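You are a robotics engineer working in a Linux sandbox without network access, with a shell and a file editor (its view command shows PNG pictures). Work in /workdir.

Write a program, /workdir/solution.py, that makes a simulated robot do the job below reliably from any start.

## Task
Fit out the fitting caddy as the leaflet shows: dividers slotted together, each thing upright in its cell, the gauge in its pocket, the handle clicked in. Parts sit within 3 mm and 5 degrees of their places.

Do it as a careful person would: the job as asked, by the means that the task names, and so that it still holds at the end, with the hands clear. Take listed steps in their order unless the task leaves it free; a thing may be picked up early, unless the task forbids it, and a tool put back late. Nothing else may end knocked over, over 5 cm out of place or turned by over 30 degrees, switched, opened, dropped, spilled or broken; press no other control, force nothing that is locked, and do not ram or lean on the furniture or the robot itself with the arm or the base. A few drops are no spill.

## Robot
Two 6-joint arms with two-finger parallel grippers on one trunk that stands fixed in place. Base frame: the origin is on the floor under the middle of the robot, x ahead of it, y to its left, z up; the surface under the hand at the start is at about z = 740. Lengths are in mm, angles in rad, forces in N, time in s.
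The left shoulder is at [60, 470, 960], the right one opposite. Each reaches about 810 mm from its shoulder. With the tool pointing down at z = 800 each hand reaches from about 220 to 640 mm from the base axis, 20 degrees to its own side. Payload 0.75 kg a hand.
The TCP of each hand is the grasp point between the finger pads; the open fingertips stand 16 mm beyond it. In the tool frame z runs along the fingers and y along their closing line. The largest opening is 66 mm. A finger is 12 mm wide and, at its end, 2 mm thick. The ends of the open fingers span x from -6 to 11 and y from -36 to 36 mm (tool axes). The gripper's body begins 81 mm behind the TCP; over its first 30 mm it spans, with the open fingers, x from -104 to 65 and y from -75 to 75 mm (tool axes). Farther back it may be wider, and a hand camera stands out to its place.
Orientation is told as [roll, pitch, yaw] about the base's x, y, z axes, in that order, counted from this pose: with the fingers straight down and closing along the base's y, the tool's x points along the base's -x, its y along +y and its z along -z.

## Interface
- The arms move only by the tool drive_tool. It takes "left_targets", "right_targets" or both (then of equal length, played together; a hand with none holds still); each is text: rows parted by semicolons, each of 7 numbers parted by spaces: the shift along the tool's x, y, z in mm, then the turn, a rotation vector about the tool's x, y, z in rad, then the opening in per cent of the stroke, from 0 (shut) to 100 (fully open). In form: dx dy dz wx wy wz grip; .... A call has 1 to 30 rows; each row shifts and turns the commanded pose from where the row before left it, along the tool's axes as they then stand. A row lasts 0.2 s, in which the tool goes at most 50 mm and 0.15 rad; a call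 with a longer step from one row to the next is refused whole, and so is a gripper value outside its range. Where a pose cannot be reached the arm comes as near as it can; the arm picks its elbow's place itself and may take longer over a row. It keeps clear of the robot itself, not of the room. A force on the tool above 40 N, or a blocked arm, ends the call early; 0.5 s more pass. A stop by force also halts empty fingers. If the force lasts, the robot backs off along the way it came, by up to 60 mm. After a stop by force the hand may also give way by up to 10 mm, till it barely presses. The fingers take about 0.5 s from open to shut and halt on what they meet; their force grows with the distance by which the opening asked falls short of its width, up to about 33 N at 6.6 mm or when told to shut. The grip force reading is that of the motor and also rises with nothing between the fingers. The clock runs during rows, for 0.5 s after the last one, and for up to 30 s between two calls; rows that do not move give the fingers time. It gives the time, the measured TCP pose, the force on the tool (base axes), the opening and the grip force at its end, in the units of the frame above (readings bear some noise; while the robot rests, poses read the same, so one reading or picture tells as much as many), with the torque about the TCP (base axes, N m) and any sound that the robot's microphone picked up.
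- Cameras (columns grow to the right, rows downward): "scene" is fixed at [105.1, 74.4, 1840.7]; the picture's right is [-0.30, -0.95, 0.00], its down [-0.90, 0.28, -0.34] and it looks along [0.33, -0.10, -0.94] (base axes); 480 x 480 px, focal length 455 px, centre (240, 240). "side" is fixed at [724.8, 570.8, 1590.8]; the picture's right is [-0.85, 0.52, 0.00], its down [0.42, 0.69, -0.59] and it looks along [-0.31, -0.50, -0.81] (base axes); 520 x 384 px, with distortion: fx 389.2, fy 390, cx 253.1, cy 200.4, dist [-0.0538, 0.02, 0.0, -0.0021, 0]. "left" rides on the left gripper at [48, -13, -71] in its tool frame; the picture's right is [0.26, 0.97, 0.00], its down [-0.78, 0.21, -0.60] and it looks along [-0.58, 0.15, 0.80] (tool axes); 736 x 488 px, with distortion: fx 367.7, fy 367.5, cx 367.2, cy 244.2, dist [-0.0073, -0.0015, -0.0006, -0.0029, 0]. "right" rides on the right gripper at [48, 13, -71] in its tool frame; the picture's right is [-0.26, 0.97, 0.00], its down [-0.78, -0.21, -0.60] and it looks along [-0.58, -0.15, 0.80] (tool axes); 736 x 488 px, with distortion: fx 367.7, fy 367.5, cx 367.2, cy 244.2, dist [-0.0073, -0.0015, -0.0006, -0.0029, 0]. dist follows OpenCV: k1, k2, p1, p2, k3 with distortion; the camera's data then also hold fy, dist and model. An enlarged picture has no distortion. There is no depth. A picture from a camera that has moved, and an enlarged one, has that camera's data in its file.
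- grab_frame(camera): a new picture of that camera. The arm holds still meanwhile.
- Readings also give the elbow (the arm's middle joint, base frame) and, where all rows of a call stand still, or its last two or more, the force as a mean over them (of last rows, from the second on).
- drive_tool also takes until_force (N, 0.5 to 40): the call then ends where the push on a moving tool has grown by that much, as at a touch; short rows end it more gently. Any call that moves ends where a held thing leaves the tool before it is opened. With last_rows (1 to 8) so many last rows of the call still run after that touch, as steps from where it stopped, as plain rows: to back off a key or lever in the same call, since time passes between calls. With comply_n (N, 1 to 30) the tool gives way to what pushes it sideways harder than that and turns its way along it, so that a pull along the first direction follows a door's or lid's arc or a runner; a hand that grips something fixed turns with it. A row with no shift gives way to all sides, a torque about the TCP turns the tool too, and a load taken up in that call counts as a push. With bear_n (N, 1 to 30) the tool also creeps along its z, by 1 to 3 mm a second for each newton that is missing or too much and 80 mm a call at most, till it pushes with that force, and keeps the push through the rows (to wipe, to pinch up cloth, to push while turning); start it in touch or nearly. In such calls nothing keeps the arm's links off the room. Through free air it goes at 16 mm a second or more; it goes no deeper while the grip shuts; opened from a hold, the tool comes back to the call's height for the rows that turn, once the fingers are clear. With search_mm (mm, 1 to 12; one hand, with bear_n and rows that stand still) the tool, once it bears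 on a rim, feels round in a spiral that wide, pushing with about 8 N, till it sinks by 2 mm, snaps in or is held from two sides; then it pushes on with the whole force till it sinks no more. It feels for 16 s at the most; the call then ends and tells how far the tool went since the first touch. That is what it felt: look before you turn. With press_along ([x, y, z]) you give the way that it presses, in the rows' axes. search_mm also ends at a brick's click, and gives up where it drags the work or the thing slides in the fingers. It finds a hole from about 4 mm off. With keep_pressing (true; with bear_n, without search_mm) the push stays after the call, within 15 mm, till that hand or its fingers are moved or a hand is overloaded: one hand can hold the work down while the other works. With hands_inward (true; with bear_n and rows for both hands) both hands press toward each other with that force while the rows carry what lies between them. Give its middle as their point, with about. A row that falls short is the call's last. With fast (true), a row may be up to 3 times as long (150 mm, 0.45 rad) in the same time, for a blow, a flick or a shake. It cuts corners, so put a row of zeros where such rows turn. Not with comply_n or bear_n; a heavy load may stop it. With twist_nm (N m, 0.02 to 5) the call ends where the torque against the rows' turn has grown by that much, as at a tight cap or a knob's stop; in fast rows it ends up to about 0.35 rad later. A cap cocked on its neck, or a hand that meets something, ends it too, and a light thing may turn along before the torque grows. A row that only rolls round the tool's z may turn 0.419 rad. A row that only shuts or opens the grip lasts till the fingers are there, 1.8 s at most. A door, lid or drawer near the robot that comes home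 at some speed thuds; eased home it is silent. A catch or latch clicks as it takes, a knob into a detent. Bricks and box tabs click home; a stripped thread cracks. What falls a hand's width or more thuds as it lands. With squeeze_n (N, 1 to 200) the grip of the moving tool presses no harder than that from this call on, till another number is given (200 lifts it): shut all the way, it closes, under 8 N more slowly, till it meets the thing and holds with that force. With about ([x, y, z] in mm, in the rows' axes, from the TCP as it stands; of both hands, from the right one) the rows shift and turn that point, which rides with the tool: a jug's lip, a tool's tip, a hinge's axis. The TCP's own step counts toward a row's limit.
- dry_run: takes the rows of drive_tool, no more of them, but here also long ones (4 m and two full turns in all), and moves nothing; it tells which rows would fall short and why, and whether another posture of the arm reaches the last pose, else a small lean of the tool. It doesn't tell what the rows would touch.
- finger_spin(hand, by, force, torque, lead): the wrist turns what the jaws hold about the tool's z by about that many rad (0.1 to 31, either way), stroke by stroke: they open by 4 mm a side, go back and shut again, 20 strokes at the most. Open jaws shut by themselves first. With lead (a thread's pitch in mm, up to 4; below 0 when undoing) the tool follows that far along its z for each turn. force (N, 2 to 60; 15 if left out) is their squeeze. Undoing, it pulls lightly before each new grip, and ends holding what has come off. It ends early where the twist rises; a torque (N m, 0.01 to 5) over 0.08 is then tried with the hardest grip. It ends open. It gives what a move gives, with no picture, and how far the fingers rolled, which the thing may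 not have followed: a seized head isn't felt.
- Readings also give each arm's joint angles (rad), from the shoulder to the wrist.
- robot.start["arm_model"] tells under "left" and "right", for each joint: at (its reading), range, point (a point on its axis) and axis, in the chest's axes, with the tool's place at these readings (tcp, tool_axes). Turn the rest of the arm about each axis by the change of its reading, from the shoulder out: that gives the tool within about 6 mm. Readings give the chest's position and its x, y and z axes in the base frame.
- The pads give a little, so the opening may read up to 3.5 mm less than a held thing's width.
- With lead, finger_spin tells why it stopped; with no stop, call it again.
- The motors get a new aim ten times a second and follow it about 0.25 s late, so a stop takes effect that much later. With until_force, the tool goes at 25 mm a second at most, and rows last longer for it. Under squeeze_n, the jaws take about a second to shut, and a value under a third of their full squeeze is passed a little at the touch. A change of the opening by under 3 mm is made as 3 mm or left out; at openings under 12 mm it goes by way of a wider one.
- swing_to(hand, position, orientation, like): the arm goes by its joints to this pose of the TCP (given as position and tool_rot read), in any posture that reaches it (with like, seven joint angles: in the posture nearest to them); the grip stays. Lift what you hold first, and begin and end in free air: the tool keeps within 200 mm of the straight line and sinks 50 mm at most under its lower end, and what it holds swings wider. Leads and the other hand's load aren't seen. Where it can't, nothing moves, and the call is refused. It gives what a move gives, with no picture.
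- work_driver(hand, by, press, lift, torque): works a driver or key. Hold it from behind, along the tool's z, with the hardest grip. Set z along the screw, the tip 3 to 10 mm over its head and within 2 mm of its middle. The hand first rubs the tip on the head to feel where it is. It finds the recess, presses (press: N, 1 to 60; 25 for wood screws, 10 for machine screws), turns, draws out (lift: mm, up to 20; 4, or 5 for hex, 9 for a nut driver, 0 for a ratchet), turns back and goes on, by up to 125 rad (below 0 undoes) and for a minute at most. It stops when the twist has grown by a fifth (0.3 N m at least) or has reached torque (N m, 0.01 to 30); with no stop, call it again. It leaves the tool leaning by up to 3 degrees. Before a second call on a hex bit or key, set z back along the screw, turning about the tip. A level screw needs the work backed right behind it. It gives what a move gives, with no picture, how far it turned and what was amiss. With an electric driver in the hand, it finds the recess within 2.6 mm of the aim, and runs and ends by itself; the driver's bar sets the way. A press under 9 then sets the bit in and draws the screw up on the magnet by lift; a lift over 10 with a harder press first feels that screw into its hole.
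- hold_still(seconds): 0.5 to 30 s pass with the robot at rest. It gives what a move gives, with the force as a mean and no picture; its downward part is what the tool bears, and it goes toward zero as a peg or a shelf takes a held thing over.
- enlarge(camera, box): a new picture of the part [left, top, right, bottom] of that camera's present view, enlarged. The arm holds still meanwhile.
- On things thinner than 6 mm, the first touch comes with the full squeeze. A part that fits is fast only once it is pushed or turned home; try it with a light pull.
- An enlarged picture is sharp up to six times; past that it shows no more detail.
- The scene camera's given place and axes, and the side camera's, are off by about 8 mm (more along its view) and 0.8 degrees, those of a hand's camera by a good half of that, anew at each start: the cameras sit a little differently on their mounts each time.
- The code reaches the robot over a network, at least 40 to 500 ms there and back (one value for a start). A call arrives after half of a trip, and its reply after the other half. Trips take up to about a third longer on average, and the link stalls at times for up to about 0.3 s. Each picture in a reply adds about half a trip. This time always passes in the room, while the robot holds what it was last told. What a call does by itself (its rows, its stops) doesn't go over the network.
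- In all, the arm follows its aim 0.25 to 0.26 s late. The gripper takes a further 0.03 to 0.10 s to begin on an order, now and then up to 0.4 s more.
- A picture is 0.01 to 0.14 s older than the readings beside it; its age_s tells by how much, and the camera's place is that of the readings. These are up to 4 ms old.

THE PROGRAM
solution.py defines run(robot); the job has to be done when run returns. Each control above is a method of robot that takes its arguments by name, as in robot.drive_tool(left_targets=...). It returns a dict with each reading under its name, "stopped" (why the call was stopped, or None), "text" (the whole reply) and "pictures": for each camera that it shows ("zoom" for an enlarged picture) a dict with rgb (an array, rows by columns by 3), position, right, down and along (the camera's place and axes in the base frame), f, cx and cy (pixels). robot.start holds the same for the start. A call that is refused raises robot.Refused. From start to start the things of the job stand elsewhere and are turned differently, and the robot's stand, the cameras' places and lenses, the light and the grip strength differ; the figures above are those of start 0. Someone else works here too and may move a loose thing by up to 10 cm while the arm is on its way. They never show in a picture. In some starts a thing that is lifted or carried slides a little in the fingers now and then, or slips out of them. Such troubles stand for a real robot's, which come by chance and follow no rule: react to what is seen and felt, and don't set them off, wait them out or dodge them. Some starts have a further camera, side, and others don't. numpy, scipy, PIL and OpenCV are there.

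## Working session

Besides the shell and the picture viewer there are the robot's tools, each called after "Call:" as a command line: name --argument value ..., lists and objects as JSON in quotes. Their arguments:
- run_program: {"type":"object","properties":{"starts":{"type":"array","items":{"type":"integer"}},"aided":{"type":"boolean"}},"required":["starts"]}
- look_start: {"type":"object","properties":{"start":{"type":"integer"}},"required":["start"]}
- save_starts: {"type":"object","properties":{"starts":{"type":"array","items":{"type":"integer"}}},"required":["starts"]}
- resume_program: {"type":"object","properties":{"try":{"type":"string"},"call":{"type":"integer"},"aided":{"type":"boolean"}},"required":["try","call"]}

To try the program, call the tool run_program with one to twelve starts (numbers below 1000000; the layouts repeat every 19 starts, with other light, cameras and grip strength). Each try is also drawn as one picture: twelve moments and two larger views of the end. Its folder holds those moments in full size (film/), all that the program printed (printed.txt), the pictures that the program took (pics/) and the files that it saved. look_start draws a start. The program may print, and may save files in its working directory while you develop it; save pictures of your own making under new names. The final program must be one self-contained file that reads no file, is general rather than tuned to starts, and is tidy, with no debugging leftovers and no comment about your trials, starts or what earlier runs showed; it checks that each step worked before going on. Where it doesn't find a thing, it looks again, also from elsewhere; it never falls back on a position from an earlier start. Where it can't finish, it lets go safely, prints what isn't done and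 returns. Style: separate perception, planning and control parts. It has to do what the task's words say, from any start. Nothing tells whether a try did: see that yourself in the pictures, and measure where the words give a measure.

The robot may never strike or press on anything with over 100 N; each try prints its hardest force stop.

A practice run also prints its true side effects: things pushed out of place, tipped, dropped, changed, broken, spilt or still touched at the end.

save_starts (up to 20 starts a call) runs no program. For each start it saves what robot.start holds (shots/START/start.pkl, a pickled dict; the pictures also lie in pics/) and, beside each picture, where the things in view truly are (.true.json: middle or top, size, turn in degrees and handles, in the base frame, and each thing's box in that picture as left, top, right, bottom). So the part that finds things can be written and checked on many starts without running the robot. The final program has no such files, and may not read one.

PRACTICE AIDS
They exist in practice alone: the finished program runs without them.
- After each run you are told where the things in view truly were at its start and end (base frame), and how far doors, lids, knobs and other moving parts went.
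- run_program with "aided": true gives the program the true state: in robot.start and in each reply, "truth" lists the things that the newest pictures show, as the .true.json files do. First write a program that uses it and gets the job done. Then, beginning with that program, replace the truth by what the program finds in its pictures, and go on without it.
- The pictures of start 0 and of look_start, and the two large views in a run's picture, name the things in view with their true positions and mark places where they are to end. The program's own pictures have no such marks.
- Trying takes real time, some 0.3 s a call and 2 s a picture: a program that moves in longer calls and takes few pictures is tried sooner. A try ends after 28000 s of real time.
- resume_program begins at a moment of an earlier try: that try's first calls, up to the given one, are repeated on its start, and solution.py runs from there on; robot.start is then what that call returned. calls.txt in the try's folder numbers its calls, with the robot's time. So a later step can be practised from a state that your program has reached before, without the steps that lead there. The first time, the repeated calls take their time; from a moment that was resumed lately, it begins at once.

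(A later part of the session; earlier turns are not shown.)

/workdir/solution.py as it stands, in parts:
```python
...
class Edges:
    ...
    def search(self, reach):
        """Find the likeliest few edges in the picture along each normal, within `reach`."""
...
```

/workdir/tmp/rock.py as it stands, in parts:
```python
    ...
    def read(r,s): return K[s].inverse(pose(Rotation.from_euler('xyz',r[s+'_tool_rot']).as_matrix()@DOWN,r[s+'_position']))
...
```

View /workdir/tmp/a.png

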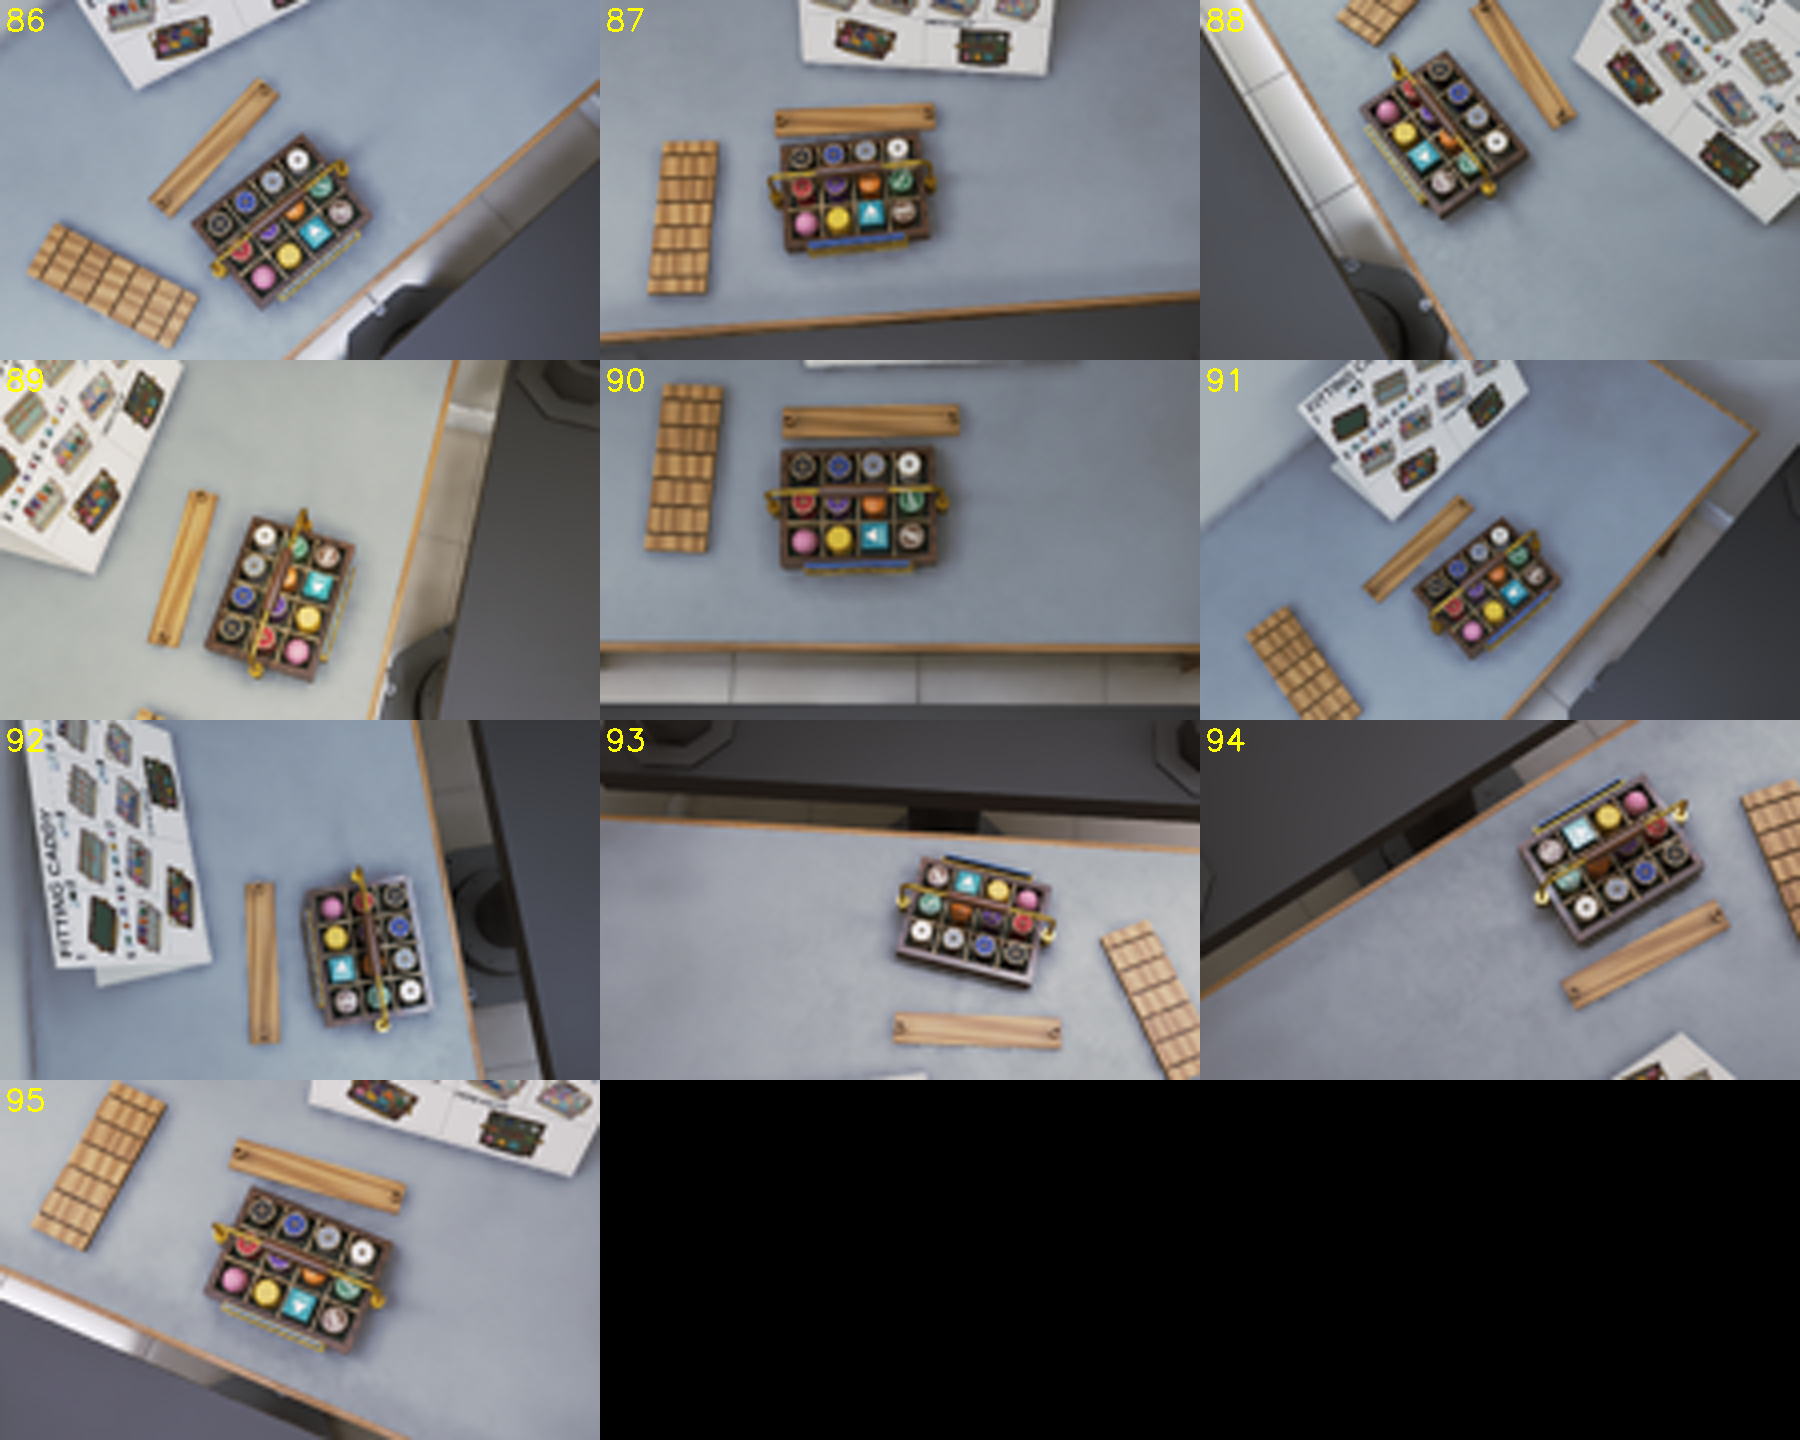

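```bash
cd /workdir && sed -n 1,420p solution.py
```

```text
"""Fits out the fitting caddy as its leaflet shows: dividers, things, gauge and handle.

The parts are found by fitting models of them to the overhead camera's pictures. The arms are soft
and read their poses only roughly, so every grip and every placing is measured through the cameras on
the hands, and corrected, before the next step begins.

In order: models (geometry, the kit, the arms), perception, planning, control, and the job itself.
"""
import collections
import contextlib
import functools
import itertools

import cv2
import numpy as np
from scipy.optimize import linear_sum_assignment, linprog
from scipy.spatial import ConvexHull
from scipy.spatial.transform import Rotation

# ======================================================================================
# Geometry. Lengths are in mm, angles in rad, poses are 4 x 4 matrices.
# ======================================================================================

DEG = np.pi / 180
X, Y, Z = np.eye(3)
DOWN = np.diag([-1.0, 1.0, -1.0])       # the tool's axes at roll = pitch = yaw = 0
TABLE = 740.0
norm = np.linalg.norm


def unit(v):
    v = np.asarray(v, float)
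    return v / np.maximum(norm(v, axis=-1, keepdims=True), 1e-12)


def turn(rotvec):
    return cv2.Rodrigues(np.array(rotvec, float).reshape(3, 1))[0]


def rotvec(R):
    return Rotation.from_matrix(R).as_rotvec()


def pose(R=np.eye(3), p=(0, 0, 0)):
    T = np.eye(4)
    T[:3, :3], T[:3, 3] = R, p
    return T


def shift(x, y, z):
    return pose(p=(x, y, z))


def upright(x, y, z, yaw=0.0):
    return pose(turn(Z * yaw), (x, y, z))


def inv(T):
    return pose(T[:3, :3].T, -T[:3, :3].T @ T[:3, 3])


def apply(T, points):
    return np.asarray(points, float) @ T[:3, :3].T + T[:3, 3]


def nudged(T, twist):
    """T shifted by twist[:3] and turned about its own origin by twist[3:], in base axes."""
    return pose(turn(twist[3:]) @ T[:3, :3], T[:3, 3] + twist[:3])


def twist_between(A, B):
    """The twist for which nudged(A, twist) is B."""
    return np.r_[B[:3, 3] - A[:3, 3], rotvec(B[:3, :3] @ A[:3, :3].T)]


def between(A, B, step):
    """Poses on the straight way from A (left out) to B; a turn counts at an arm of 200 mm."""
    twist = twist_between(A, B)
    count = int(max(norm(twist[:3]), 200 * norm(twist[3:])) / step) + 1
    return [nudged(A, twist * (k + 1) / count) for k in range(count)]


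def along_edges(points, spacing):
    """Points on all lines between these points."""
    return np.vstack([np.linspace(a, b, int(norm(b - a) / spacing) + 2) for a, b in itertools.combinations(points, 2)])


def nearest_rotation(M):
    U, _, V = np.linalg.svd(M)
    return U @ V


def yaw_of(T):
    return np.arctan2(T[1, 0], T[0, 0])


def tilt_of(T):
    return np.arccos(np.clip(T[2, 2], -1, 1))


def wrap(angle, period=2 * np.pi):
    return (angle + period / 2) % period - period / 2


def cross_matrix(v):
    return np.cross(np.eye(3), v)


def spread(mm, deg, axes=np.eye(3), lever=(0, 0, 0)):
    """Twists (columns) that span one standard deviation of a pose: shifts along `axes` and
    turns about them, through a point that lies `lever` from the pose's origin."""
    S = np.zeros((6, 6))
    S[:3, :3] = axes * mm
    S[3:, 3:] = axes * np.multiply(deg, DEG)
    S[:3, 3:] = cross_matrix(lever) @ S[3:, 3:]
    return S


class Frame:
    """A pose T that may ride on another frame."""

    def __init__(self, T=np.eye(4), parent=None):
        self.parent = parent
        self.T = T

    @property
    def T(self):
        return self.parent.T @ self.local if self.parent else self.local

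    @T.setter
    def T(self, T):
        self.set_local(inv(self.parent.T) @ T if self.parent else T)

    def set_local(self, T):
        self.local = pose(nearest_rotation(T[:3, :3]), T[:3, 3])

    @property
    def p(self):
        return self.T[:3, 3]

    def ride(self, parent):
        T, self.parent = self.T, parent
        self.T = T

    def chain(self):
        return [self] + (self.parent.chain() if self.parent else [])


# ======================================================================================
# Solids: what parts are made of, for casting rays and for drawing their edges.
# ======================================================================================


class Block:
    """The convex hull of some points."""

    def __init__(self, points, material, drawn=True):
        self.points, self.material = np.array(points, float), material
        self.planes = np.unique(ConvexHull(self.points).equations.round(7), axis=0)
        on = (abs(self.points @ self.planes[:, :3].T + self.planes[:, 3]) < 1e-4).astype(int)
        self.edges = self.points[np.argwhere(np.triu(on @ on.T >= 2, 1) & drawn)]
        self.centre = (self.points.min(0) + self.points.max(0)) / 2
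        self.radius = norm(self.points - self.centre, axis=1).max()

    def hit(self, eye, rays):
        slope = rays @ self.planes[:, :3].T
        slope[abs(slope) < 1e-12] = 1e-12
        t = -(self.planes[:, :3] @ eye + self.planes[:, 3]) / slope
        entry = np.where(slope < 0, t, -np.inf)
        near, far = entry.max(1), np.where(slope > 0, t, np.inf).min(1)
        depth = np.where((0 < near) & (near < far), near, np.inf)
        return depth, self.planes[entry.argmax(1), :3]

    def segments(self, eye):
        return self.edges

    def distance(self, points):
        return (points @ self.planes[:, :3].T + self.planes[:, 3]).max(1)


class Round:
    """A cylinder or the frustum of a cone, from point a to point b."""

    def __init__(self, a, b, radius_a, radius_b, material, rims=(0, 1), drawn=True):
        self.a, self.b = np.array(a, float), np.array(b, float)
        self.radii, self.material = (radius_a, radius_b), material
        self.length, self.axis = norm(self.b - self.a), unit(self.b - self.a)
        self.taper = (radius_b - radius_a) / self.length
        self.centre, self.radius = (self.a + self.b) / 2, np.hypot(self.length / 2, max(self.radii))
        self.rims, self.drawn = rims if drawn else (), drawn

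    def hit(self, eye, rays):
        eye = eye - self.a
        h0, dh = eye @ self.axis, rays @ self.axis
        dh[abs(dh) < 1e-12] = 1e-12
        p0, dp = eye - h0 * self.axis, rays - dh[:, None] * self.axis
        r0, dr = self.radii[0] + self.taper * h0, self.taper * dh
        a, b, c = (dp * dp).sum(1) - dr * dr + 1e-12, dp @ p0 - r0 * dr, p0 @ p0 - r0 * r0
        square = b * b - a * c
        t = (-b - np.sqrt(np.maximum(square, 0))) / a
        depth = np.where((square > 0) & (t > 0) & (abs(h0 + t * dh - self.length / 2) < self.length / 2), t, np.inf)
        normal = unit(unit(p0 + t[:, None] * dp) - self.taper * self.axis)
        if not 0 <= h0 <= self.length:
            end = int(h0 > 0)
            t = (end * self.length - h0) / dh
            on_cap = (t > 0) & (norm(p0 + t[:, None] * dp, axis=1) < self.radii[end])
            depth[on_cap], normal[on_cap] = t[on_cap], self.axis * (2 * end - 1)
        return depth, normal

    def segments(self, eye):
        """Short tangents of the rims, and the two lines of the outline as seen from the eye."""
        height = (eye - self.a) @ self.axis
        aside = eye - self.a - height * self.axis
        u = unit(aside)
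        v = np.cross(self.axis, u)
        found = [np.zeros((0, 2, 3))]
        for end in self.rims:
            r = self.radii[end]
            count = int(np.clip(2.5 * r, 12, 44))
            angle = (np.arange(count)[:, None] + 0.5) * 2 * np.pi / count
            middle = (self.a, self.b)[end] + r * (np.cos(angle) * u + np.sin(angle) * v)
            half = r * np.pi / count * (np.cos(angle) * v - np.sin(angle) * u)
            found.append(np.stack([middle - half, middle + half], 1))
        cosine = (self.radii[0] + self.taper * height) / max(norm(aside), 1e-9)
        if self.drawn and abs(cosine) < 1:
            for sine in (np.sqrt(1 - cosine ** 2), -np.sqrt(1 - cosine ** 2)):
                out = cosine * u + sine * v
                found.append([[self.a + self.radii[0] * out, self.b + self.radii[1] * out]])
        return np.concatenate(found)

    def distance(self, points):
        height = (points - self.a) @ self.axis
        radial = norm(points - self.a - height[:, None] * self.axis, axis=1)
        radial -= self.radii[0] + self.taper * np.clip(height, 0, self.length)
        axial = abs(height - self.length / 2) - self.length / 2
        return np.where((radial > 0) & (axial > 0), np.hypot(radial, axial), np.maximum(radial, axial))


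def box(xs, ys, zs, material, drawn=True):
    return Block(list(itertools.product(xs, ys, zs)), material, drawn)


def prism(outline, axis, span, material):
    """A convex outline drawn out along the axis with the given index."""
    return Block([np.insert(np.array(p, float), axis, s) for p in outline for s in span], material)


def lathe(profile, material, x=0.0, y=0.0):
    """An upright solid of revolution from a list of (radius, height)."""
    return [Round((x, y, h0), (x, y, h1), r0, r1, material, rims=(0, 1) if i == 0 else (1,))
            for i, ((r0, h0), (r1, h1)) in enumerate(zip(profile, profile[1:]))]


def disc(radius, height, material, x=0.0, y=0.0):
    """A round mark on a level face."""
    return Round((x, y, height - 0.05), (x, y, height), radius, radius, material, rims=(1,))


class Body(Frame):
    """A list of solids at a pose."""

    def __init__(self, name, solids, T=np.eye(4), parent=None):
        super().__init__(T, parent)
        self.name = name
        self.set_solids(solids)

    def set_solids(self, solids):
        self.solids = solids
        self.centres = np.array([s.centre for s in solids])
        self.radii = np.array([s.radius for s in solids])
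        self.centre = (self.centres.min(0) + self.centres.max(0)) / 2
        self.radius = (norm(self.centres - self.centre, axis=1) + self.radii).max()

    def distance(self, points):
        """Signed distances of points (base frame) from the body; a lower bound beyond corners."""
        local = apply(inv(self.T), points)
        return np.min([s.distance(local) for s in self.solids], axis=0)


def cast(bodies, eye, rays):
    """For unit rays from the eye: depth, normal, material and body index of the first hit."""
    count = len(rays)
    depth, normal = np.full(count, np.inf), np.tile(Z, (count, 1))
    material, owner = np.full(count, 'table', object), np.full(count, -1)
    for index, body in enumerate(bodies):
        R, origin = body.T[:3, :3], apply(inv(body.T), eye)
        local, to_centre = rays @ R, body.centre - origin
        near = np.flatnonzero(to_centre @ to_centre - np.maximum(local @ to_centre, 0) ** 2 < body.radius ** 2)
        if not len(near):
            continue
        offsets = body.centres - origin
        passing = (offsets ** 2).sum(1) - (local[near] @ offsets.T) ** 2 < body.radii ** 2
        for k in np.flatnonzero(passing.any(0)):
            rows = near[passing[:, k]]
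            t, n = body.solids[k].hit(origin, local[rows])
            closer = t < depth[rows]
            rows = rows[closer]
            depth[rows], normal[rows] = t[closer], n[closer] @ R.T
            material[rows], owner[rows] = body.solids[k].material, index
    return depth, normal, material, owner


# ======================================================================================
# The kit: colours and shapes of its parts, and where the leaflet puts them.
# Each part's frame lies in the middle of its foot, with x along its length.
# ======================================================================================

COLOURS = dict(table=(140, 150, 165), robot=(45, 45, 48), finger=(48, 48, 52), walnut=(100, 76, 63),
               felt=(62, 95, 80), brass=(150, 120, 42), hole=(55, 36, 12), maple=(201, 184, 148),
               oak=(158, 122, 82), gauge=(76, 125, 198), beige=(197, 178, 147), black=(55, 54, 55),
               blue=(60, 80, 158), grey=(146, 153, 174), white=(210, 216, 212), red=(174, 60, 66),
               purple=(102, 72, 155), orange=(214, 124, 50), green=(72, 122, 88), pink=(223, 148, 186),
               yellow=(230, 201, 70), teal=(58, 143, 163), brown=(114, 90, 74), print=(150, 160, 155))

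FLOOR, RIM = 6.0, 35.4                  # heights of the caddy's floor and walls
POCKET, SEAT = 22.0, 11.7               # heights of the floors of the pocket and of the sockets
LONG_SLOTS, SHORT_SLOTS = (-26, 26), (-52, 0, 52)
SOCKET = 124.0                          # half the span of the handle's legs
BAR = 99.0                              # from the ends of the legs to the bar's axis


def comb(half_length, ys, low, high, cuts):
    """Corners of the teeth that remain of a strip along x between notches with chamfered mouths."""
    neck = high - np.copysign(2.7, high - low)
    teeth = []
    for a, b in zip((None, *cuts), (*cuts, None)):
        outline = []
        for cut, side in ((a, 1), (b, -1)):
            if cut is None:
                outline += [(-side * half_length, low), (-side * half_length, high)]
            else:
                outline += [(cut + side * 2.55, low), (cut + side * 2.55, neck), (cut + side * 3.6, high)]
        teeth.append(np.array([(x, y, z) for x, z in outline for y in ys]))
    return teeth


def divider_solids(half_length, cuts, back, notch, mouth):
    return [box((-half_length, half_length), (-2, 2), (back, notch), 'maple')] + [
        Block(tooth, 'maple') for tooth in comb(half_length, (-2, 2), notch, mouth, cuts)]


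def caddy_solids():
    solids = [box((-106, 106), (-80, 80), (0, FLOOR), 'felt', drawn=False)]
    cheek = [(2, POCKET), (2, 32.3), (3, 34.9), (5.1, 34.9), (5.1, POCKET)]
    for s in (-1, 1):
        solids += [box((-114, 114), (s * 80, s * 88), (0, RIM), 'walnut'),
                   box((s * 106, s * 114), (-80, 80), (0, RIM), 'walnut'),
                   box((s * 76.7, s * 79.2), (-95.1, -91.1), (POCKET, 35), 'brass'),
                   prism([(s * y - 93.1, z) for y, z in cheek], 0, (-79.2, 79.2), 'brass'),
                   *lathe([(9.95, 0), (9.95, 35.7)], 'brass', s * SOCKET), disc(4.3, 35.72, 'hole', s * SOCKET)]
        solids += [Block(t, 'walnut') for t in comb(106, (s * 76, s * 80), FLOOR, RIM, SHORT_SLOTS)]
        solids += [Block(t[:, [1, 0, 2]], 'walnut') for t in comb(76, (s * 102.1, s * 106), FLOOR, RIM, LONG_SLOTS)]
    return solids + [box((-79.2, 79.2), (-98.2, -88), (0, POCKET), 'brass')]


def handle_solids():
    solids = [Round((-40, 0, BAR), (40, 0, BAR), 10.2, 10.2, 'walnut', rims=())]
    bend = [(SOCKET - 17.5 + 17.5 * np.cos(a), BAR - 17.5 + 17.5 * np.sin(a)) for a in np.linspace(0, np.pi / 2, 4)]
    path = [(SOCKET, 0), *bend, (49.7, BAR)]
    for s in (-1, 1):
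        solids += [Round((s * a[0], 0, a[1]), (s * b[0], 0, b[1]), 3.67, 3.67, 'brass', rims=() if a[1] else (0,))
                   for a, b in zip(path, path[1:])]
        solids.append(Round((s * 40, 0, BAR), (s * 49.7, 0, BAR), 10.2, 7.7, 'walnut', rims=(1,)))
    return solids


def reel_solids(colour):
    return (lathe([(17, 0), (17, 4.2)], 'beige') + lathe([(15.5, 4.2), (15.5, 50.8)], colour)
            + lathe([(17, 50.8), (17, 55)], 'beige')
            + [disc(14.8, 55.02, colour), disc(4.6, 55.04, 'beige'), disc(3.2, 55.06, 'hole')])


def printing(radius, height):
    """The patch of a lid that bears lettering, and so has no one colour."""
    return Round((0, 0, height), (0, 0, height + 0.1), radius, radius, 'print', drawn=False)


def pot_solids(colour, lid_radius, height):
    return (lathe([(18, 0), (18, height - 9)], colour) + lathe([(lid_radius, height - 9), (lid_radius, height)], colour)
            + [disc(16.2, height + 0.02, 'white'), disc(15, height + 0.04, colour), printing(8, height)])


@functools.lru_cache(maxsize=None)
def hand_solids(gap, side):
    """In the tool's frame: the fingers' blades, their carriages, then the rail, the motor and
    the two camera mounts. `side` is 1 for the left hand and -1 for the right."""
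    blade = [(-1.1, 0, 15.9), (8.8, 0, 15.9), (-1.1, 1.4, 15.9), (8.8, 1.4, 15.9),
             (-22, 5.5, -45), (20.4, 6.7, -45), (-14, 27.6, -45), (21.2, 27.6, -45)]
    carriage = [(-22, 5.5, -45), (25, 6, -45), (-14, 28, -45), (25, 28, -45), (30, 7, -54), (30, 34, -54),
                (-34, 7, -81), (34, 7, -81), (-30, 42, -81), (34, 42, -81)]
    solids = [Block([(x, s * (y + gap / 2), z) for x, y, z in corners], material, drawn=False)
              for corners, material in ((blade, 'finger'), (carriage, 'robot')) for s in (-1, 1)]
    for solid in solids[:2]:
        solid.edges = solid.points[[[0, 1], [0, 4], [1, 5], [3, 7]]]
    housing = [((-20, 28), (-75, 75), (-103, -81)), ((-34, 38), (-36, 36), (-225, -100)),
               ((-104, -25), (-32, 32), (-138, -103)), ((30, 65), (-13 * side - 12, -13 * side + 12), (-100, -79))]
    return solids + [box(*spans, 'robot', drawn=False) for spans in housing]


class Part(Body):
    """A body with its size, the turn after which it looks the same (0: round), and its place
    in the caddy's frame."""

    def __init__(self, name, solids, size, period, place=None):
        super().__init__(name, solids)
        self.length, self.width, self.height = size
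        self.period, self.place = period, place
        self.rests = [np.eye(4)]                    # the ways it may rest on the table
        self.homes = []                             # the (support, pose) of each place that can hold it
        self.grip_height, self.grip_places, self.grip_rolls, self.grip_depths = self.height - 8, (0,), (0,), (0,)
        self.side_grips = []                        # the (x, z, yaw) at which it is picked up when it lies
        self.play, self.squeeze = (18, 6), 14       # how much wider the fingers come and go; their force

    def breadth(self, hand):
        """How wide it is between the fingers of a hand that has this pose in its frame."""
        return self.width


class Thing(Part):
    """What stands in a cell."""
```

```bash
cd /workdir && cat lib/find.py; sed -n 26,50p lib/arm.py; sed -n 98,220p lib/arm.py
```

```text
from fit import *

# ======================================================================================
# Perception 2: finding a part anywhere on the table.
# ======================================================================================

AREA = np.array([[190.0, -680.0], [900.0, 660.0]])      # where the table may be
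FLAT = [0, 1, 5]                                        # the twists of a thing that stays on it


def faces_seen(view, bodies, scene):
    """Samples of the bodies' faces that are in sight: the features found on them, their materials
    and normals, and the share of all samples that they make up."""
    centres = np.concatenate([apply(b.T, b.centres) for b in bodies])
    reach = np.concatenate([b.radii for b in bodies]) * view.focal[0] / norm(centres - view.p, axis=1)
    pixels = view.project(centres)
    low, high = (pixels - reach[:, None]).min(0), (pixels + reach[:, None]).max(0)
    grid = low + np.random.default_rng(0).random((900 if bodies[0].radius < 60 else 4000, 2)) * (high - low)
    rays = view.rays(grid)
    depth, normal, material, _ = cast(bodies, view.p, rays)
    on = np.flatnonzero(np.isfinite(depth) & (material != 'print'))
    seen = on[view.shows(grid[on], 0) & (cast(scene, view.p, rays[on])[0] > depth[on] - 0.5)]
    found = view.image[grid[seen, 1].astype(int), grid[seen, 0].astype(int)] - view.tint()
    return found, material[seen], normal[seen], len(seen) / max(len(on), 1)


def colour_match(view, bodies, scene):
    """How well the colours on the bodies' visible faces agree with the picture (0 to 1), and
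    the share of their faces that is in sight."""
    found, material, normal, sight = faces_seen(view, bodies, scene)
    if len(found) < 12:
        return 0.0, 0.0
    matches = []
    for glare in (0, 0.15, 0.35):
        expected = looks(material, normal, glare)
        error, vivid = found - expected, norm(expected[:, 1:] - TABLE_LOOK[1:], axis=1)
        misfit = ((error[:, 0] / (0.55 - 0.3 * normal[:, 2].clip(0))) ** 2
                  + (norm(error[:, 1:], axis=1) / (0.09 + 0.25 * vivid)) ** 2)
        matches.append(np.exp(-0.5 * misfit).mean() * (1 - glare / 2))
    return max(matches), sight


def shade_of(thing, view, scene):
    """The features found on the faces that should have the thing's own colour and look upward."""
    found, material, normal, _ = faces_seen(view, [thing], scene)
    chosen = (material == thing.colour) & (normal[:, 2] > 0.8)
    return np.median(found[chosen], axis=0) if chosen.sum() > 8 else features(COLOURS[thing.colour])


def top_view(views, height, cell, known=()):
    """The views' features on a level grid (rows along x, columns along y); later views win."""
    coarse = (np.arange(a + 3.5 * cell, b, 8 * cell) for a, b in AREA.T)
    grid = np.stack(np.meshgrid(*coarse, [height], indexing='ij'), -1)[:, :, 0]
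    plan = np.zeros((8 * grid.shape[0], 8 * grid.shape[1], 3), np.float32) + TABLE_LOOK
    for view in views:
        pixels = np.where((grid - view.p) @ view.T[:3, 2:3] > 20, view.project(grid), -1e5)
        pixels = cv2.resize(pixels.astype(np.float32), None, fx=8, fy=8)
        seen = cv2.remap(1 - view.hidden, pixels, None, cv2.INTER_NEAREST)[..., None] > 0
        levelled = cv2.remap(view.image - view.tint(), pixels, None, cv2.INTER_LINEAR, borderMode=cv2.BORDER_REPLICATE)
        np.copyto(plan, levelled, where=seen)
    for body in known:
        points = apply(body.T, np.concatenate([s.segments(1e4 * X)[:, 0] for s in body.solids]))
        outline = views[0].at_height(views[0].project(points), height)[:, :2]
        hull = cv2.convexHull(((outline - AREA[0]) / cell)[:, ::-1].round().astype(np.int32))
        cv2.fillConvexPoly(plan, hull, TABLE_LOOK.tolist())
    return plan


def nearness(points, origin):
    """A weight for places: a part that was lost at `origin` (if not None) is likelier near there."""
    if origin is None:
        return 1.0
    return 0.72 + 0.28 * np.exp(-0.5 * (norm(points[..., :2] - origin[:2], axis=-1) / 130) ** 2)


def candidates(bodies, views, known, rest, origin=None):
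    """Poses for bodies[0] (the others ride on it) where the table looks most like it from above.
    `rest` is its pose when it rests at the origin; what is `known` is left out of the views."""
    root, kept = bodies[0], bodies[0].local
    root.T = rest
    half = max(norm(apply(b.T, b.centre)[:2]) + b.radius for b in bodies) + 8
    cell = 1.3 if half < 70 else 4.0
    span = cell * np.arange(-int(half / cell), int(half / cell) + 1)
    eye = 1e5 * Z
    rays = unit(np.stack(np.meshgrid(span, span, [0], indexing='ij'), -1).reshape(-1, 3) - eye)
    depth, normal, material, _ = cast(bodies, eye, rays)
    root.local = kept
    solid = np.isfinite(depth)
    height = np.median(eye[2] + (depth * rays[:, 2])[solid])
    pattern = looks(material, normal).astype(np.float32).reshape(len(span), -1, 3)
    pattern = np.log(cv2.GaussianBlur(np.exp(2 * pattern), (0, 0), 0.8)) / 2
    plan = top_view(views, TABLE + height, cell, known)
    fringe = cv2.getStructuringElement(cv2.MORPH_ELLIPSE, (7, 7))
    mask = cv2.dilate(solid.reshape(len(span), -1).astype(np.float32), fringe)
    period = 2 * np.pi if lying(rest) else root.period
    yaws = np.arange(0, max(period, 0.01), min(4.5 * cell / half, 0.3))
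    scores = 0
    for share, detail in ((0.4, False), (0.6, True)) if half < 70 else ((1.0, False),):
        a, b = ((layer - (cv2.GaussianBlur(layer, (0, 0), 2.2) if detail else TABLE_LOOK)) * np.float32([1, 2, 2])
                for layer in (plan, pattern))
        a = np.pad(a, [[len(span) // 2] * 2] * 2 + [[0, 0]])
        energy, layers = (a * a).sum(2), []
        for yaw in yaws:
            spin = cv2.getRotationMatrix2D((len(span) // 2,) * 2, yaw / DEG, 1)
            turned, within = (cv2.warpAffine(c, spin, mask.shape) for c in (b * mask[..., None], mask))
            layers.append(2 * cv2.matchTemplate(a, turned, cv2.TM_CCORR)
                          / (cv2.matchTemplate(energy, within, cv2.TM_CCORR) + (turned ** 2).sum()))
        scores += share * np.array(layers)
    best, which = np.max(scores, 0), np.argmax(scores, 0)
    places = AREA[0] + cell * np.moveaxis(np.indices(best.shape), 0, -1)
    best *= (best > 0.3) * nearness(places, origin) ** 2
    half_turns, found = (0, np.pi) if period > np.pi else (0,), []
    while len(found) < (5 if origin is None else 14) and best.max() > 0:
        i, j = np.unravel_index(best.argmax(), best.shape)
        found += [upright(*places[i, j], TABLE, yaws[which[i, j]] + yaw) @ rest for yaw in half_turns]
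        cv2.circle(best, (int(j), int(i)), int((0.3 if lying(rest) else 0.6) * half / cell), -1, -1)
    return found


def lay(part, supports, eye):
    """Lift or lower the part, and tilt it, until it rests on the table and the supports, staying on the line
    of sight from the eye; tell by how much it rose."""
    def surface(bodies, side):
        far = centre + side * 1e5 * Z
        rays = unit(centre + grid - far)
        return far[2] + cast(bodies, far, rays)[0] * rays[:, 2]

    centre, span = apply(part.T, part.centre), np.arange(-part.radius, part.radius, 3.0)
    grid = np.array(list(itertools.product(span, span, [0])))
    sunk = np.maximum(surface(supports, 1), TABLE) - surface([part], -1)
    under = np.isfinite(sunk)
    if under.sum() < 3:
        return 0.0
    middle = grid[under].mean(0)
    # Its weight is shared out over the highest ground; the prices of that balance are its slopes and its rise.
    balance = linprog(-sunk[under], A_eq=(grid[under] - middle + Z).T, b_eq=Z, bounds=(0, 20 / under.sum()))
    if not balance.success:
        return 0.0
    slope_x, slope_y, rise = np.clip(-balance.eqlin.marginals, [-0.6, -0.6, -60], [0.6, 0.6, 60])
    pivot, sight = centre + middle, eye - centre
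    part.T = pose(turn([slope_y, -slope_x, 0]), pivot + rise * sight / sight[2]) @ shift(*-pivot) @ part.T
    return rise


def sharpest(views, point, count=1):
    """The views that show the point largest and well inside their frames."""
    def worth(view):
        pixel, scale = view.project(point), view.focal[0] / norm(point - view.p)
        return scale * view.shows(pixel) * np.clip(np.minimum(pixel, view.size - pixel).min() / (40 * scale), 0, 1) ** 2
    return sorted(views, key=worth, reverse=True)[:count]


def credit(fit, bodies, unseen=0.0, least_sight=0.2):
    """How sure it is (0 to 1) that the fitted bodies are where they now stand; `unseen` if
    too little of them is in sight."""
    support = np.array([fit.support(body) for body in bodies])
    colour, sight = np.array([colour_match(view, bodies, fit.bodies) for view in fit.views]).T
    if support[:, 1].sum() < 8 or sight.max() < least_sight:
        return unseen
    return np.sqrt(np.average(support[:, 0], weights=support[:, 1]) * np.average(colour, weights=sight))


def pocket_shows(T, views):
    """How much yellower than the table it is where a caddy at T would have its brass pocket."""
    mouth = apply(T, list(itertools.product(range(-75, 76, 3), range(-97, -89), [RIM])))
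    view = sharpest(views, mouth.mean(0))[0]
    pixels = view.project(mouth)
    x, y = pixels[view.shows(pixels)].round().astype(int).T
    return (view.image[y, x] - view.tint() - TABLE_LOOK)[:, 2].sum() / max(len(x), 1)


def freedom_at_rest(part):
    """How far a part may have shifted while it stood on the table, in a cell or in a slot."""
    lever = part.T[:3, :3] @ part.centre
    if lying(part.T):
        return spread([2, 2, 1], np.array([60, 60, 100]) / part.radius, lever=lever)
    if part.radius < 60 or part.parent is None:
        return spread(2, 2 if part.radius < 60 else 0.5)[:, FLAT]
    if part.parent.name == 'caddy':
        return spread([0.6, 0.5, 1], [1, 0.5, 0.3], part.T[:3, :3])
    return spread([1.5, 0.6, 0.3], [6 if part.parent.name == 'rack' else 1.5, 0.2, 0.3], part.T[:3, :3])


def try_out(bodies, views, known):
    """Fit bodies[0] to the views from where it roughly is, and tell the credit of that."""
    root = bodies[0]
    chosen = sharpest(views, apply(root.T, root.centre), 1 + (root.radius > 60))
    loose = spread(4 + root.radius / 30, 8 if root.radius < 60 else 2.5, lever=root.T[:3, :3] @ root.centre)[:, FLAT]
    freedom = 1.5 * freedom_at_rest(root) if root.parent else loose
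    return credit(Fit(chosen, bodies, bodies + known, {root: freedom}).explore().refine(), bodies)

class Link:
    """The robot, with its latest readings, and whether it has heard a catch take."""

    def __init__(self, robot):
        self.robot, self.reading = robot, robot.start
        self.clicked = False

    def move(self, control, **arguments):
        """Call a control; tell why it did not run to its end, if it didn't."""
        try:
            self.reading = getattr(self.robot, control)(**arguments)
        except self.robot.Refused as refusal:
            raise Trouble(f'the robot refused a move: {refusal}') from refusal
        self.clicked |= any(sound in str(self.reading.get('heard')) for sound in ('snap', 'click'))
        fell_short = 'a pose was out of reach' if 'out of reach' in self.reading['text'] else None
        return self.reading['stopped'] or fell_short

    def picture(self, camera, box=None):
        if box is None:
            return self.robot.grab_frame(camera=camera)['pictures'][camera]
        return self.robot.enlarge(camera=camera, box=box)['pictures']['zoom']


class Arm:

    def swing(self, q):
        """Go by the joints, in free air; this also makes the commanded pose known."""
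        command = self.friction.command(q, 0)
        aim = self.kinematics.forward(command)
        angles = Rotation.from_matrix(aim[:3, :3] @ DOWN).as_euler('xyz')
        stopped = self.link.move('swing_to', hand=self.name, position=aim[:3, 3].tolist(),
                                 orientation=angles.tolist(), like=np.insert(command, 2, 0).tolist())
        self.aim_known = True
        self.arrive(aim, stopped)

    def arrive(self, aim, stopped):
        overturned = self.overturned
        self.refresh()
        if self.overturned and not overturned:
            stopped = stopped or 'its wrist has turned over'
        self.aim = self.read if stopped else aim
        if stopped:
            self.aim_known = False
            raise Stopped(f'the {self.name} arm was stopped: {stopped}')
        if self.held and not self.grips(self.held):
            raise Trouble(f'the {self.held.name} has left the fingers')

    def grips(self, part):
        """Whether the shut fingers stand as far apart as the part is wide."""
        width = part.breadth(inv(part.T) @ self.hand.T)
        return max(width - 6.5, 0.4 * width) < self.gap < width + 2.5

    def drive(self, commands, free=False):
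        """Send joint commands as rows, one to a row; `free` if the hand will touch nothing."""
        aims, last, start = [], self.aim, self.q
        for command in commands:
            twist = twist_between(last, self.kinematics.forward(command))
            count = int(max(norm(twist[:3]) / 48, norm(twist[3:]) / 0.145)) + 1
            aims += [nudged(last, twist * (k + 1) / count) for k in range(count)]
            last = aims[-1]
        for first in range(0, len(aims), 30):
            aim, rows = self.aim, []
            for target in aims[first:first + 30]:
                # Rows are read to 0.1 mm; the next row makes up for what is rounded off.
                step = inv(aim) @ target
                way, spin = step[:3, 3].round(1), rotvec(step[:3, :3]).round(4)
                aim = aim @ pose(turn(spin), way)
                rows.append(' '.join(f'{value:.4f}' for value in (*way, *spin, 100 * self.opening / STROKE)))
            targets = {f'{self.name}_targets': '; '.join(rows)}
            self.arrive(aim, self.link.move('drive_tool', **targets, squeeze_n=self.squeeze))
        if free and self.aim_known:
            self.friction.learn(start, commands, self.q)

    def follow(self, path, free):
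        """Go through joint angles. The commands lead by what friction will take, and take that up
        before the move begins, so that the joints start together."""
        path, anchor = np.array(path), self.q
        band = self.friction.sag_and_band(anchor)[1]
        push = np.clip((self.kinematics.inverse(self.aim) - self.friction.command(anchor, 0)) / band, -1, 1)
        ahead = path[min(2, len(path) - 1)] - anchor
        push = np.where(abs(ahead) > 0.003, np.sign(ahead), push)
        commands = [self.friction.command(anchor, push)]
        for q in path:
            moved = abs(q - anchor) > 0.0015
            push, anchor = np.where(moved, np.sign(q - anchor), push), np.where(moved, q, anchor)
            commands.append(self.friction.command(anchor, push))
        self.drive(commands, free)

    def run(self, legs):
        """Travel the legs of a route, which ends in free air."""
        for leg in legs:
            self.follow(leg[1:], True)
        if not self.aim_known:
            self.swing(legs[-1][-1] if legs else self.q)

    def turn_waist(self, angle):
        shares = (1 - np.cos(np.linspace(0, np.pi, 14))) / 2
        self.run([self.q + np.outer(shares, self.kinematics.sense * angle * np.eye(6)[WAIST])])

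    def trace(self, poses, free=False):
        """Take the hand through poses nearby, one to a row; tell how far it stays above the last."""
        start, end = self.q, self.joints_for(poses[-1])
        if norm(poses[-1][:3, 3] - self.hand.p) > 160 or self.kinematics.ease(end) < -0.15:
            raise Trouble(f'the {self.name} hand cannot go straight there')
        line = np.array([self.kinematics.inverse(T) for T in [self.hand.T, *poses]])
        self.follow((line + np.linspace(start - line[0], end - line[-1], len(line)))[1:], free)
        return self.hand.p[2] - poses[-1][2, 3]

    def glide(self, T, step=6.0, free=True):
        return self.trace(between(self.hand.T, T, step), free)

    def lower(self, T, free=True, stride=14.0):
        """Go down to T by stages, and stop where the hand is held up; tell whether it got there."""
        start, twist = self.hand.T, twist_between(self.hand.T, T)
        count = int(norm(twist[:3]) / stride) + 1
        return all(self.glide(nudged(start, twist * (k + 1) / count), 4.0, free) < 6 for k in range(count))

    def rise(self, height):
        self.glide(shift(0, 0, height) @ self.hand.T if self.held else above(self.hand.T, height), 5.0)

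    def settle(self, goal, points, tolerance, tries=5):
        """Rock the joints that stick off the goal, ever less, until the points (in the tool's frame)
        miss their places by less than the tolerance; heights count little."""
        T, J = self.kinematics.forward(goal), self.kinematics.jacobian(goal)
        effects = np.array([J[:3] - cross_matrix(T[:3, :3] @ p) @ J[3:] for p in points]) * [[1], [1], [0.3]]
        fading = np.linspace(1, 0, 13) * (-1) ** np.arange(13)
        for _ in range(tries):
            miss = goal - self.q
            if norm(effects @ miss, axis=1).max() < tolerance:
                break
            each = norm(effects, axis=1).max(0) * abs(miss)
            rocked = each > min(0.6 * tolerance, 0.7 * each.max())
            centre = self.friction.command(np.where(rocked, goal, self.q), 0)
            swing = rocked * np.sign(miss) * (self.friction.sag_and_band(goal)[1] * 1.3 + 0.003)
            self.drive([centre + share * swing for share in fading], True)
        return norm(effects @ (goal - self.q), axis=1).max()

    def press(self, q, force):
        """Bear on what the fingers touch at the joint angles q: each joint gives its share of the force."""
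        torques = self.kinematics.jacobian(q)[:3].T @ force / 1000
        self.drive([self.friction.command(q, np.clip(torques, -1, 1)) + torques / self.friction.STIFFNESS] * 3)

    def set_opening(self, gap, squeeze=None):
        self.opening, self.squeeze = float(np.clip(gap, 0, STROKE)), squeeze or self.squeeze
        self.drive([self.kinematics.inverse(self.aim)] * 3)
```

```bash
cd /workdir && cat > tmp/unused.py <<'E'
import ast,collections,re
src=open('/workdir/solution.py').read();t=ast.parse(src)
uses=collections.Counter()
for n in ast.walk(t):
    if isinstance(n,ast.Name) and isinstance(n.ctx,ast.Load): uses[n.id]+=1
    if isinstance(n,ast.Attribute) and isinstance(n.ctx,ast.Load): uses[n.attr]+=1
for n in ast.walk(t):
    names=[]
    if isinstance(n,(ast.FunctionDef,ast.ClassDef)): names=[n.name]
    elif isinstance(n,ast.Name) and isinstance(n.ctx,ast.Store): names=[n.id]
    elif isinstance(n,ast.Attribute) and isinstance(n.ctx,ast.Store): names=[n.attr]
    elif isinstance(n,(ast.Import,ast.ImportFrom)): names=[(a.asname or a.name) for a in n.names]
    for x in names:
        if not uses[x] and not x.startswith('_'): print('unused',x,n.lineno)
    if isinstance(n,ast.FunctionDef):
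        loc={m.id for m in ast.walk(n) if isinstance(m,ast.Name) and isinstance(m.ctx,ast.Load)}
        for a in n.args.args:
            if a.arg not in loc and a.arg!='self': print('unused arg',n.name,a.arg,n.lineno)
print([l for l in src.splitlines() if re.search(r'open\(|pickle|truth|\btrial run|start \d|TODO|debug',l,re.I)])
E
python tmp/unused.py; grep -n "^# [A-Z]" solution.py
```

```text
unused arg segments eye 174
unused arg breadth hand 414
[]
21:# Geometry. Lengths are in mm, angles in rad, poses are 4 x 4 matrices.
150:# Solids: what parts are made of, for casting rays and for drawing their edges.
304:# The kit: colours and shapes of its parts, and where the leaflet puts them.
305:# Each part's frame lies in the middle of its foot, with x along its length.
518:# Models of an arm: its kinematics, the lag of its soft joints, and where its hand truly is.
652:# Perception 1: cameras, and fitting the parts' edges to pictures.
945:# Perception 2: finding a part anywhere on the table.
1135:# Perception 3: keeping track of the parts and the hands.
1369:# Planning: room for the hand, grips, routes, and where the other hand watches from.
1741:# Control: moving an arm and its fingers.
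1959:# The job: skills made of looking, planning and moving, and the order in which they are used.
```

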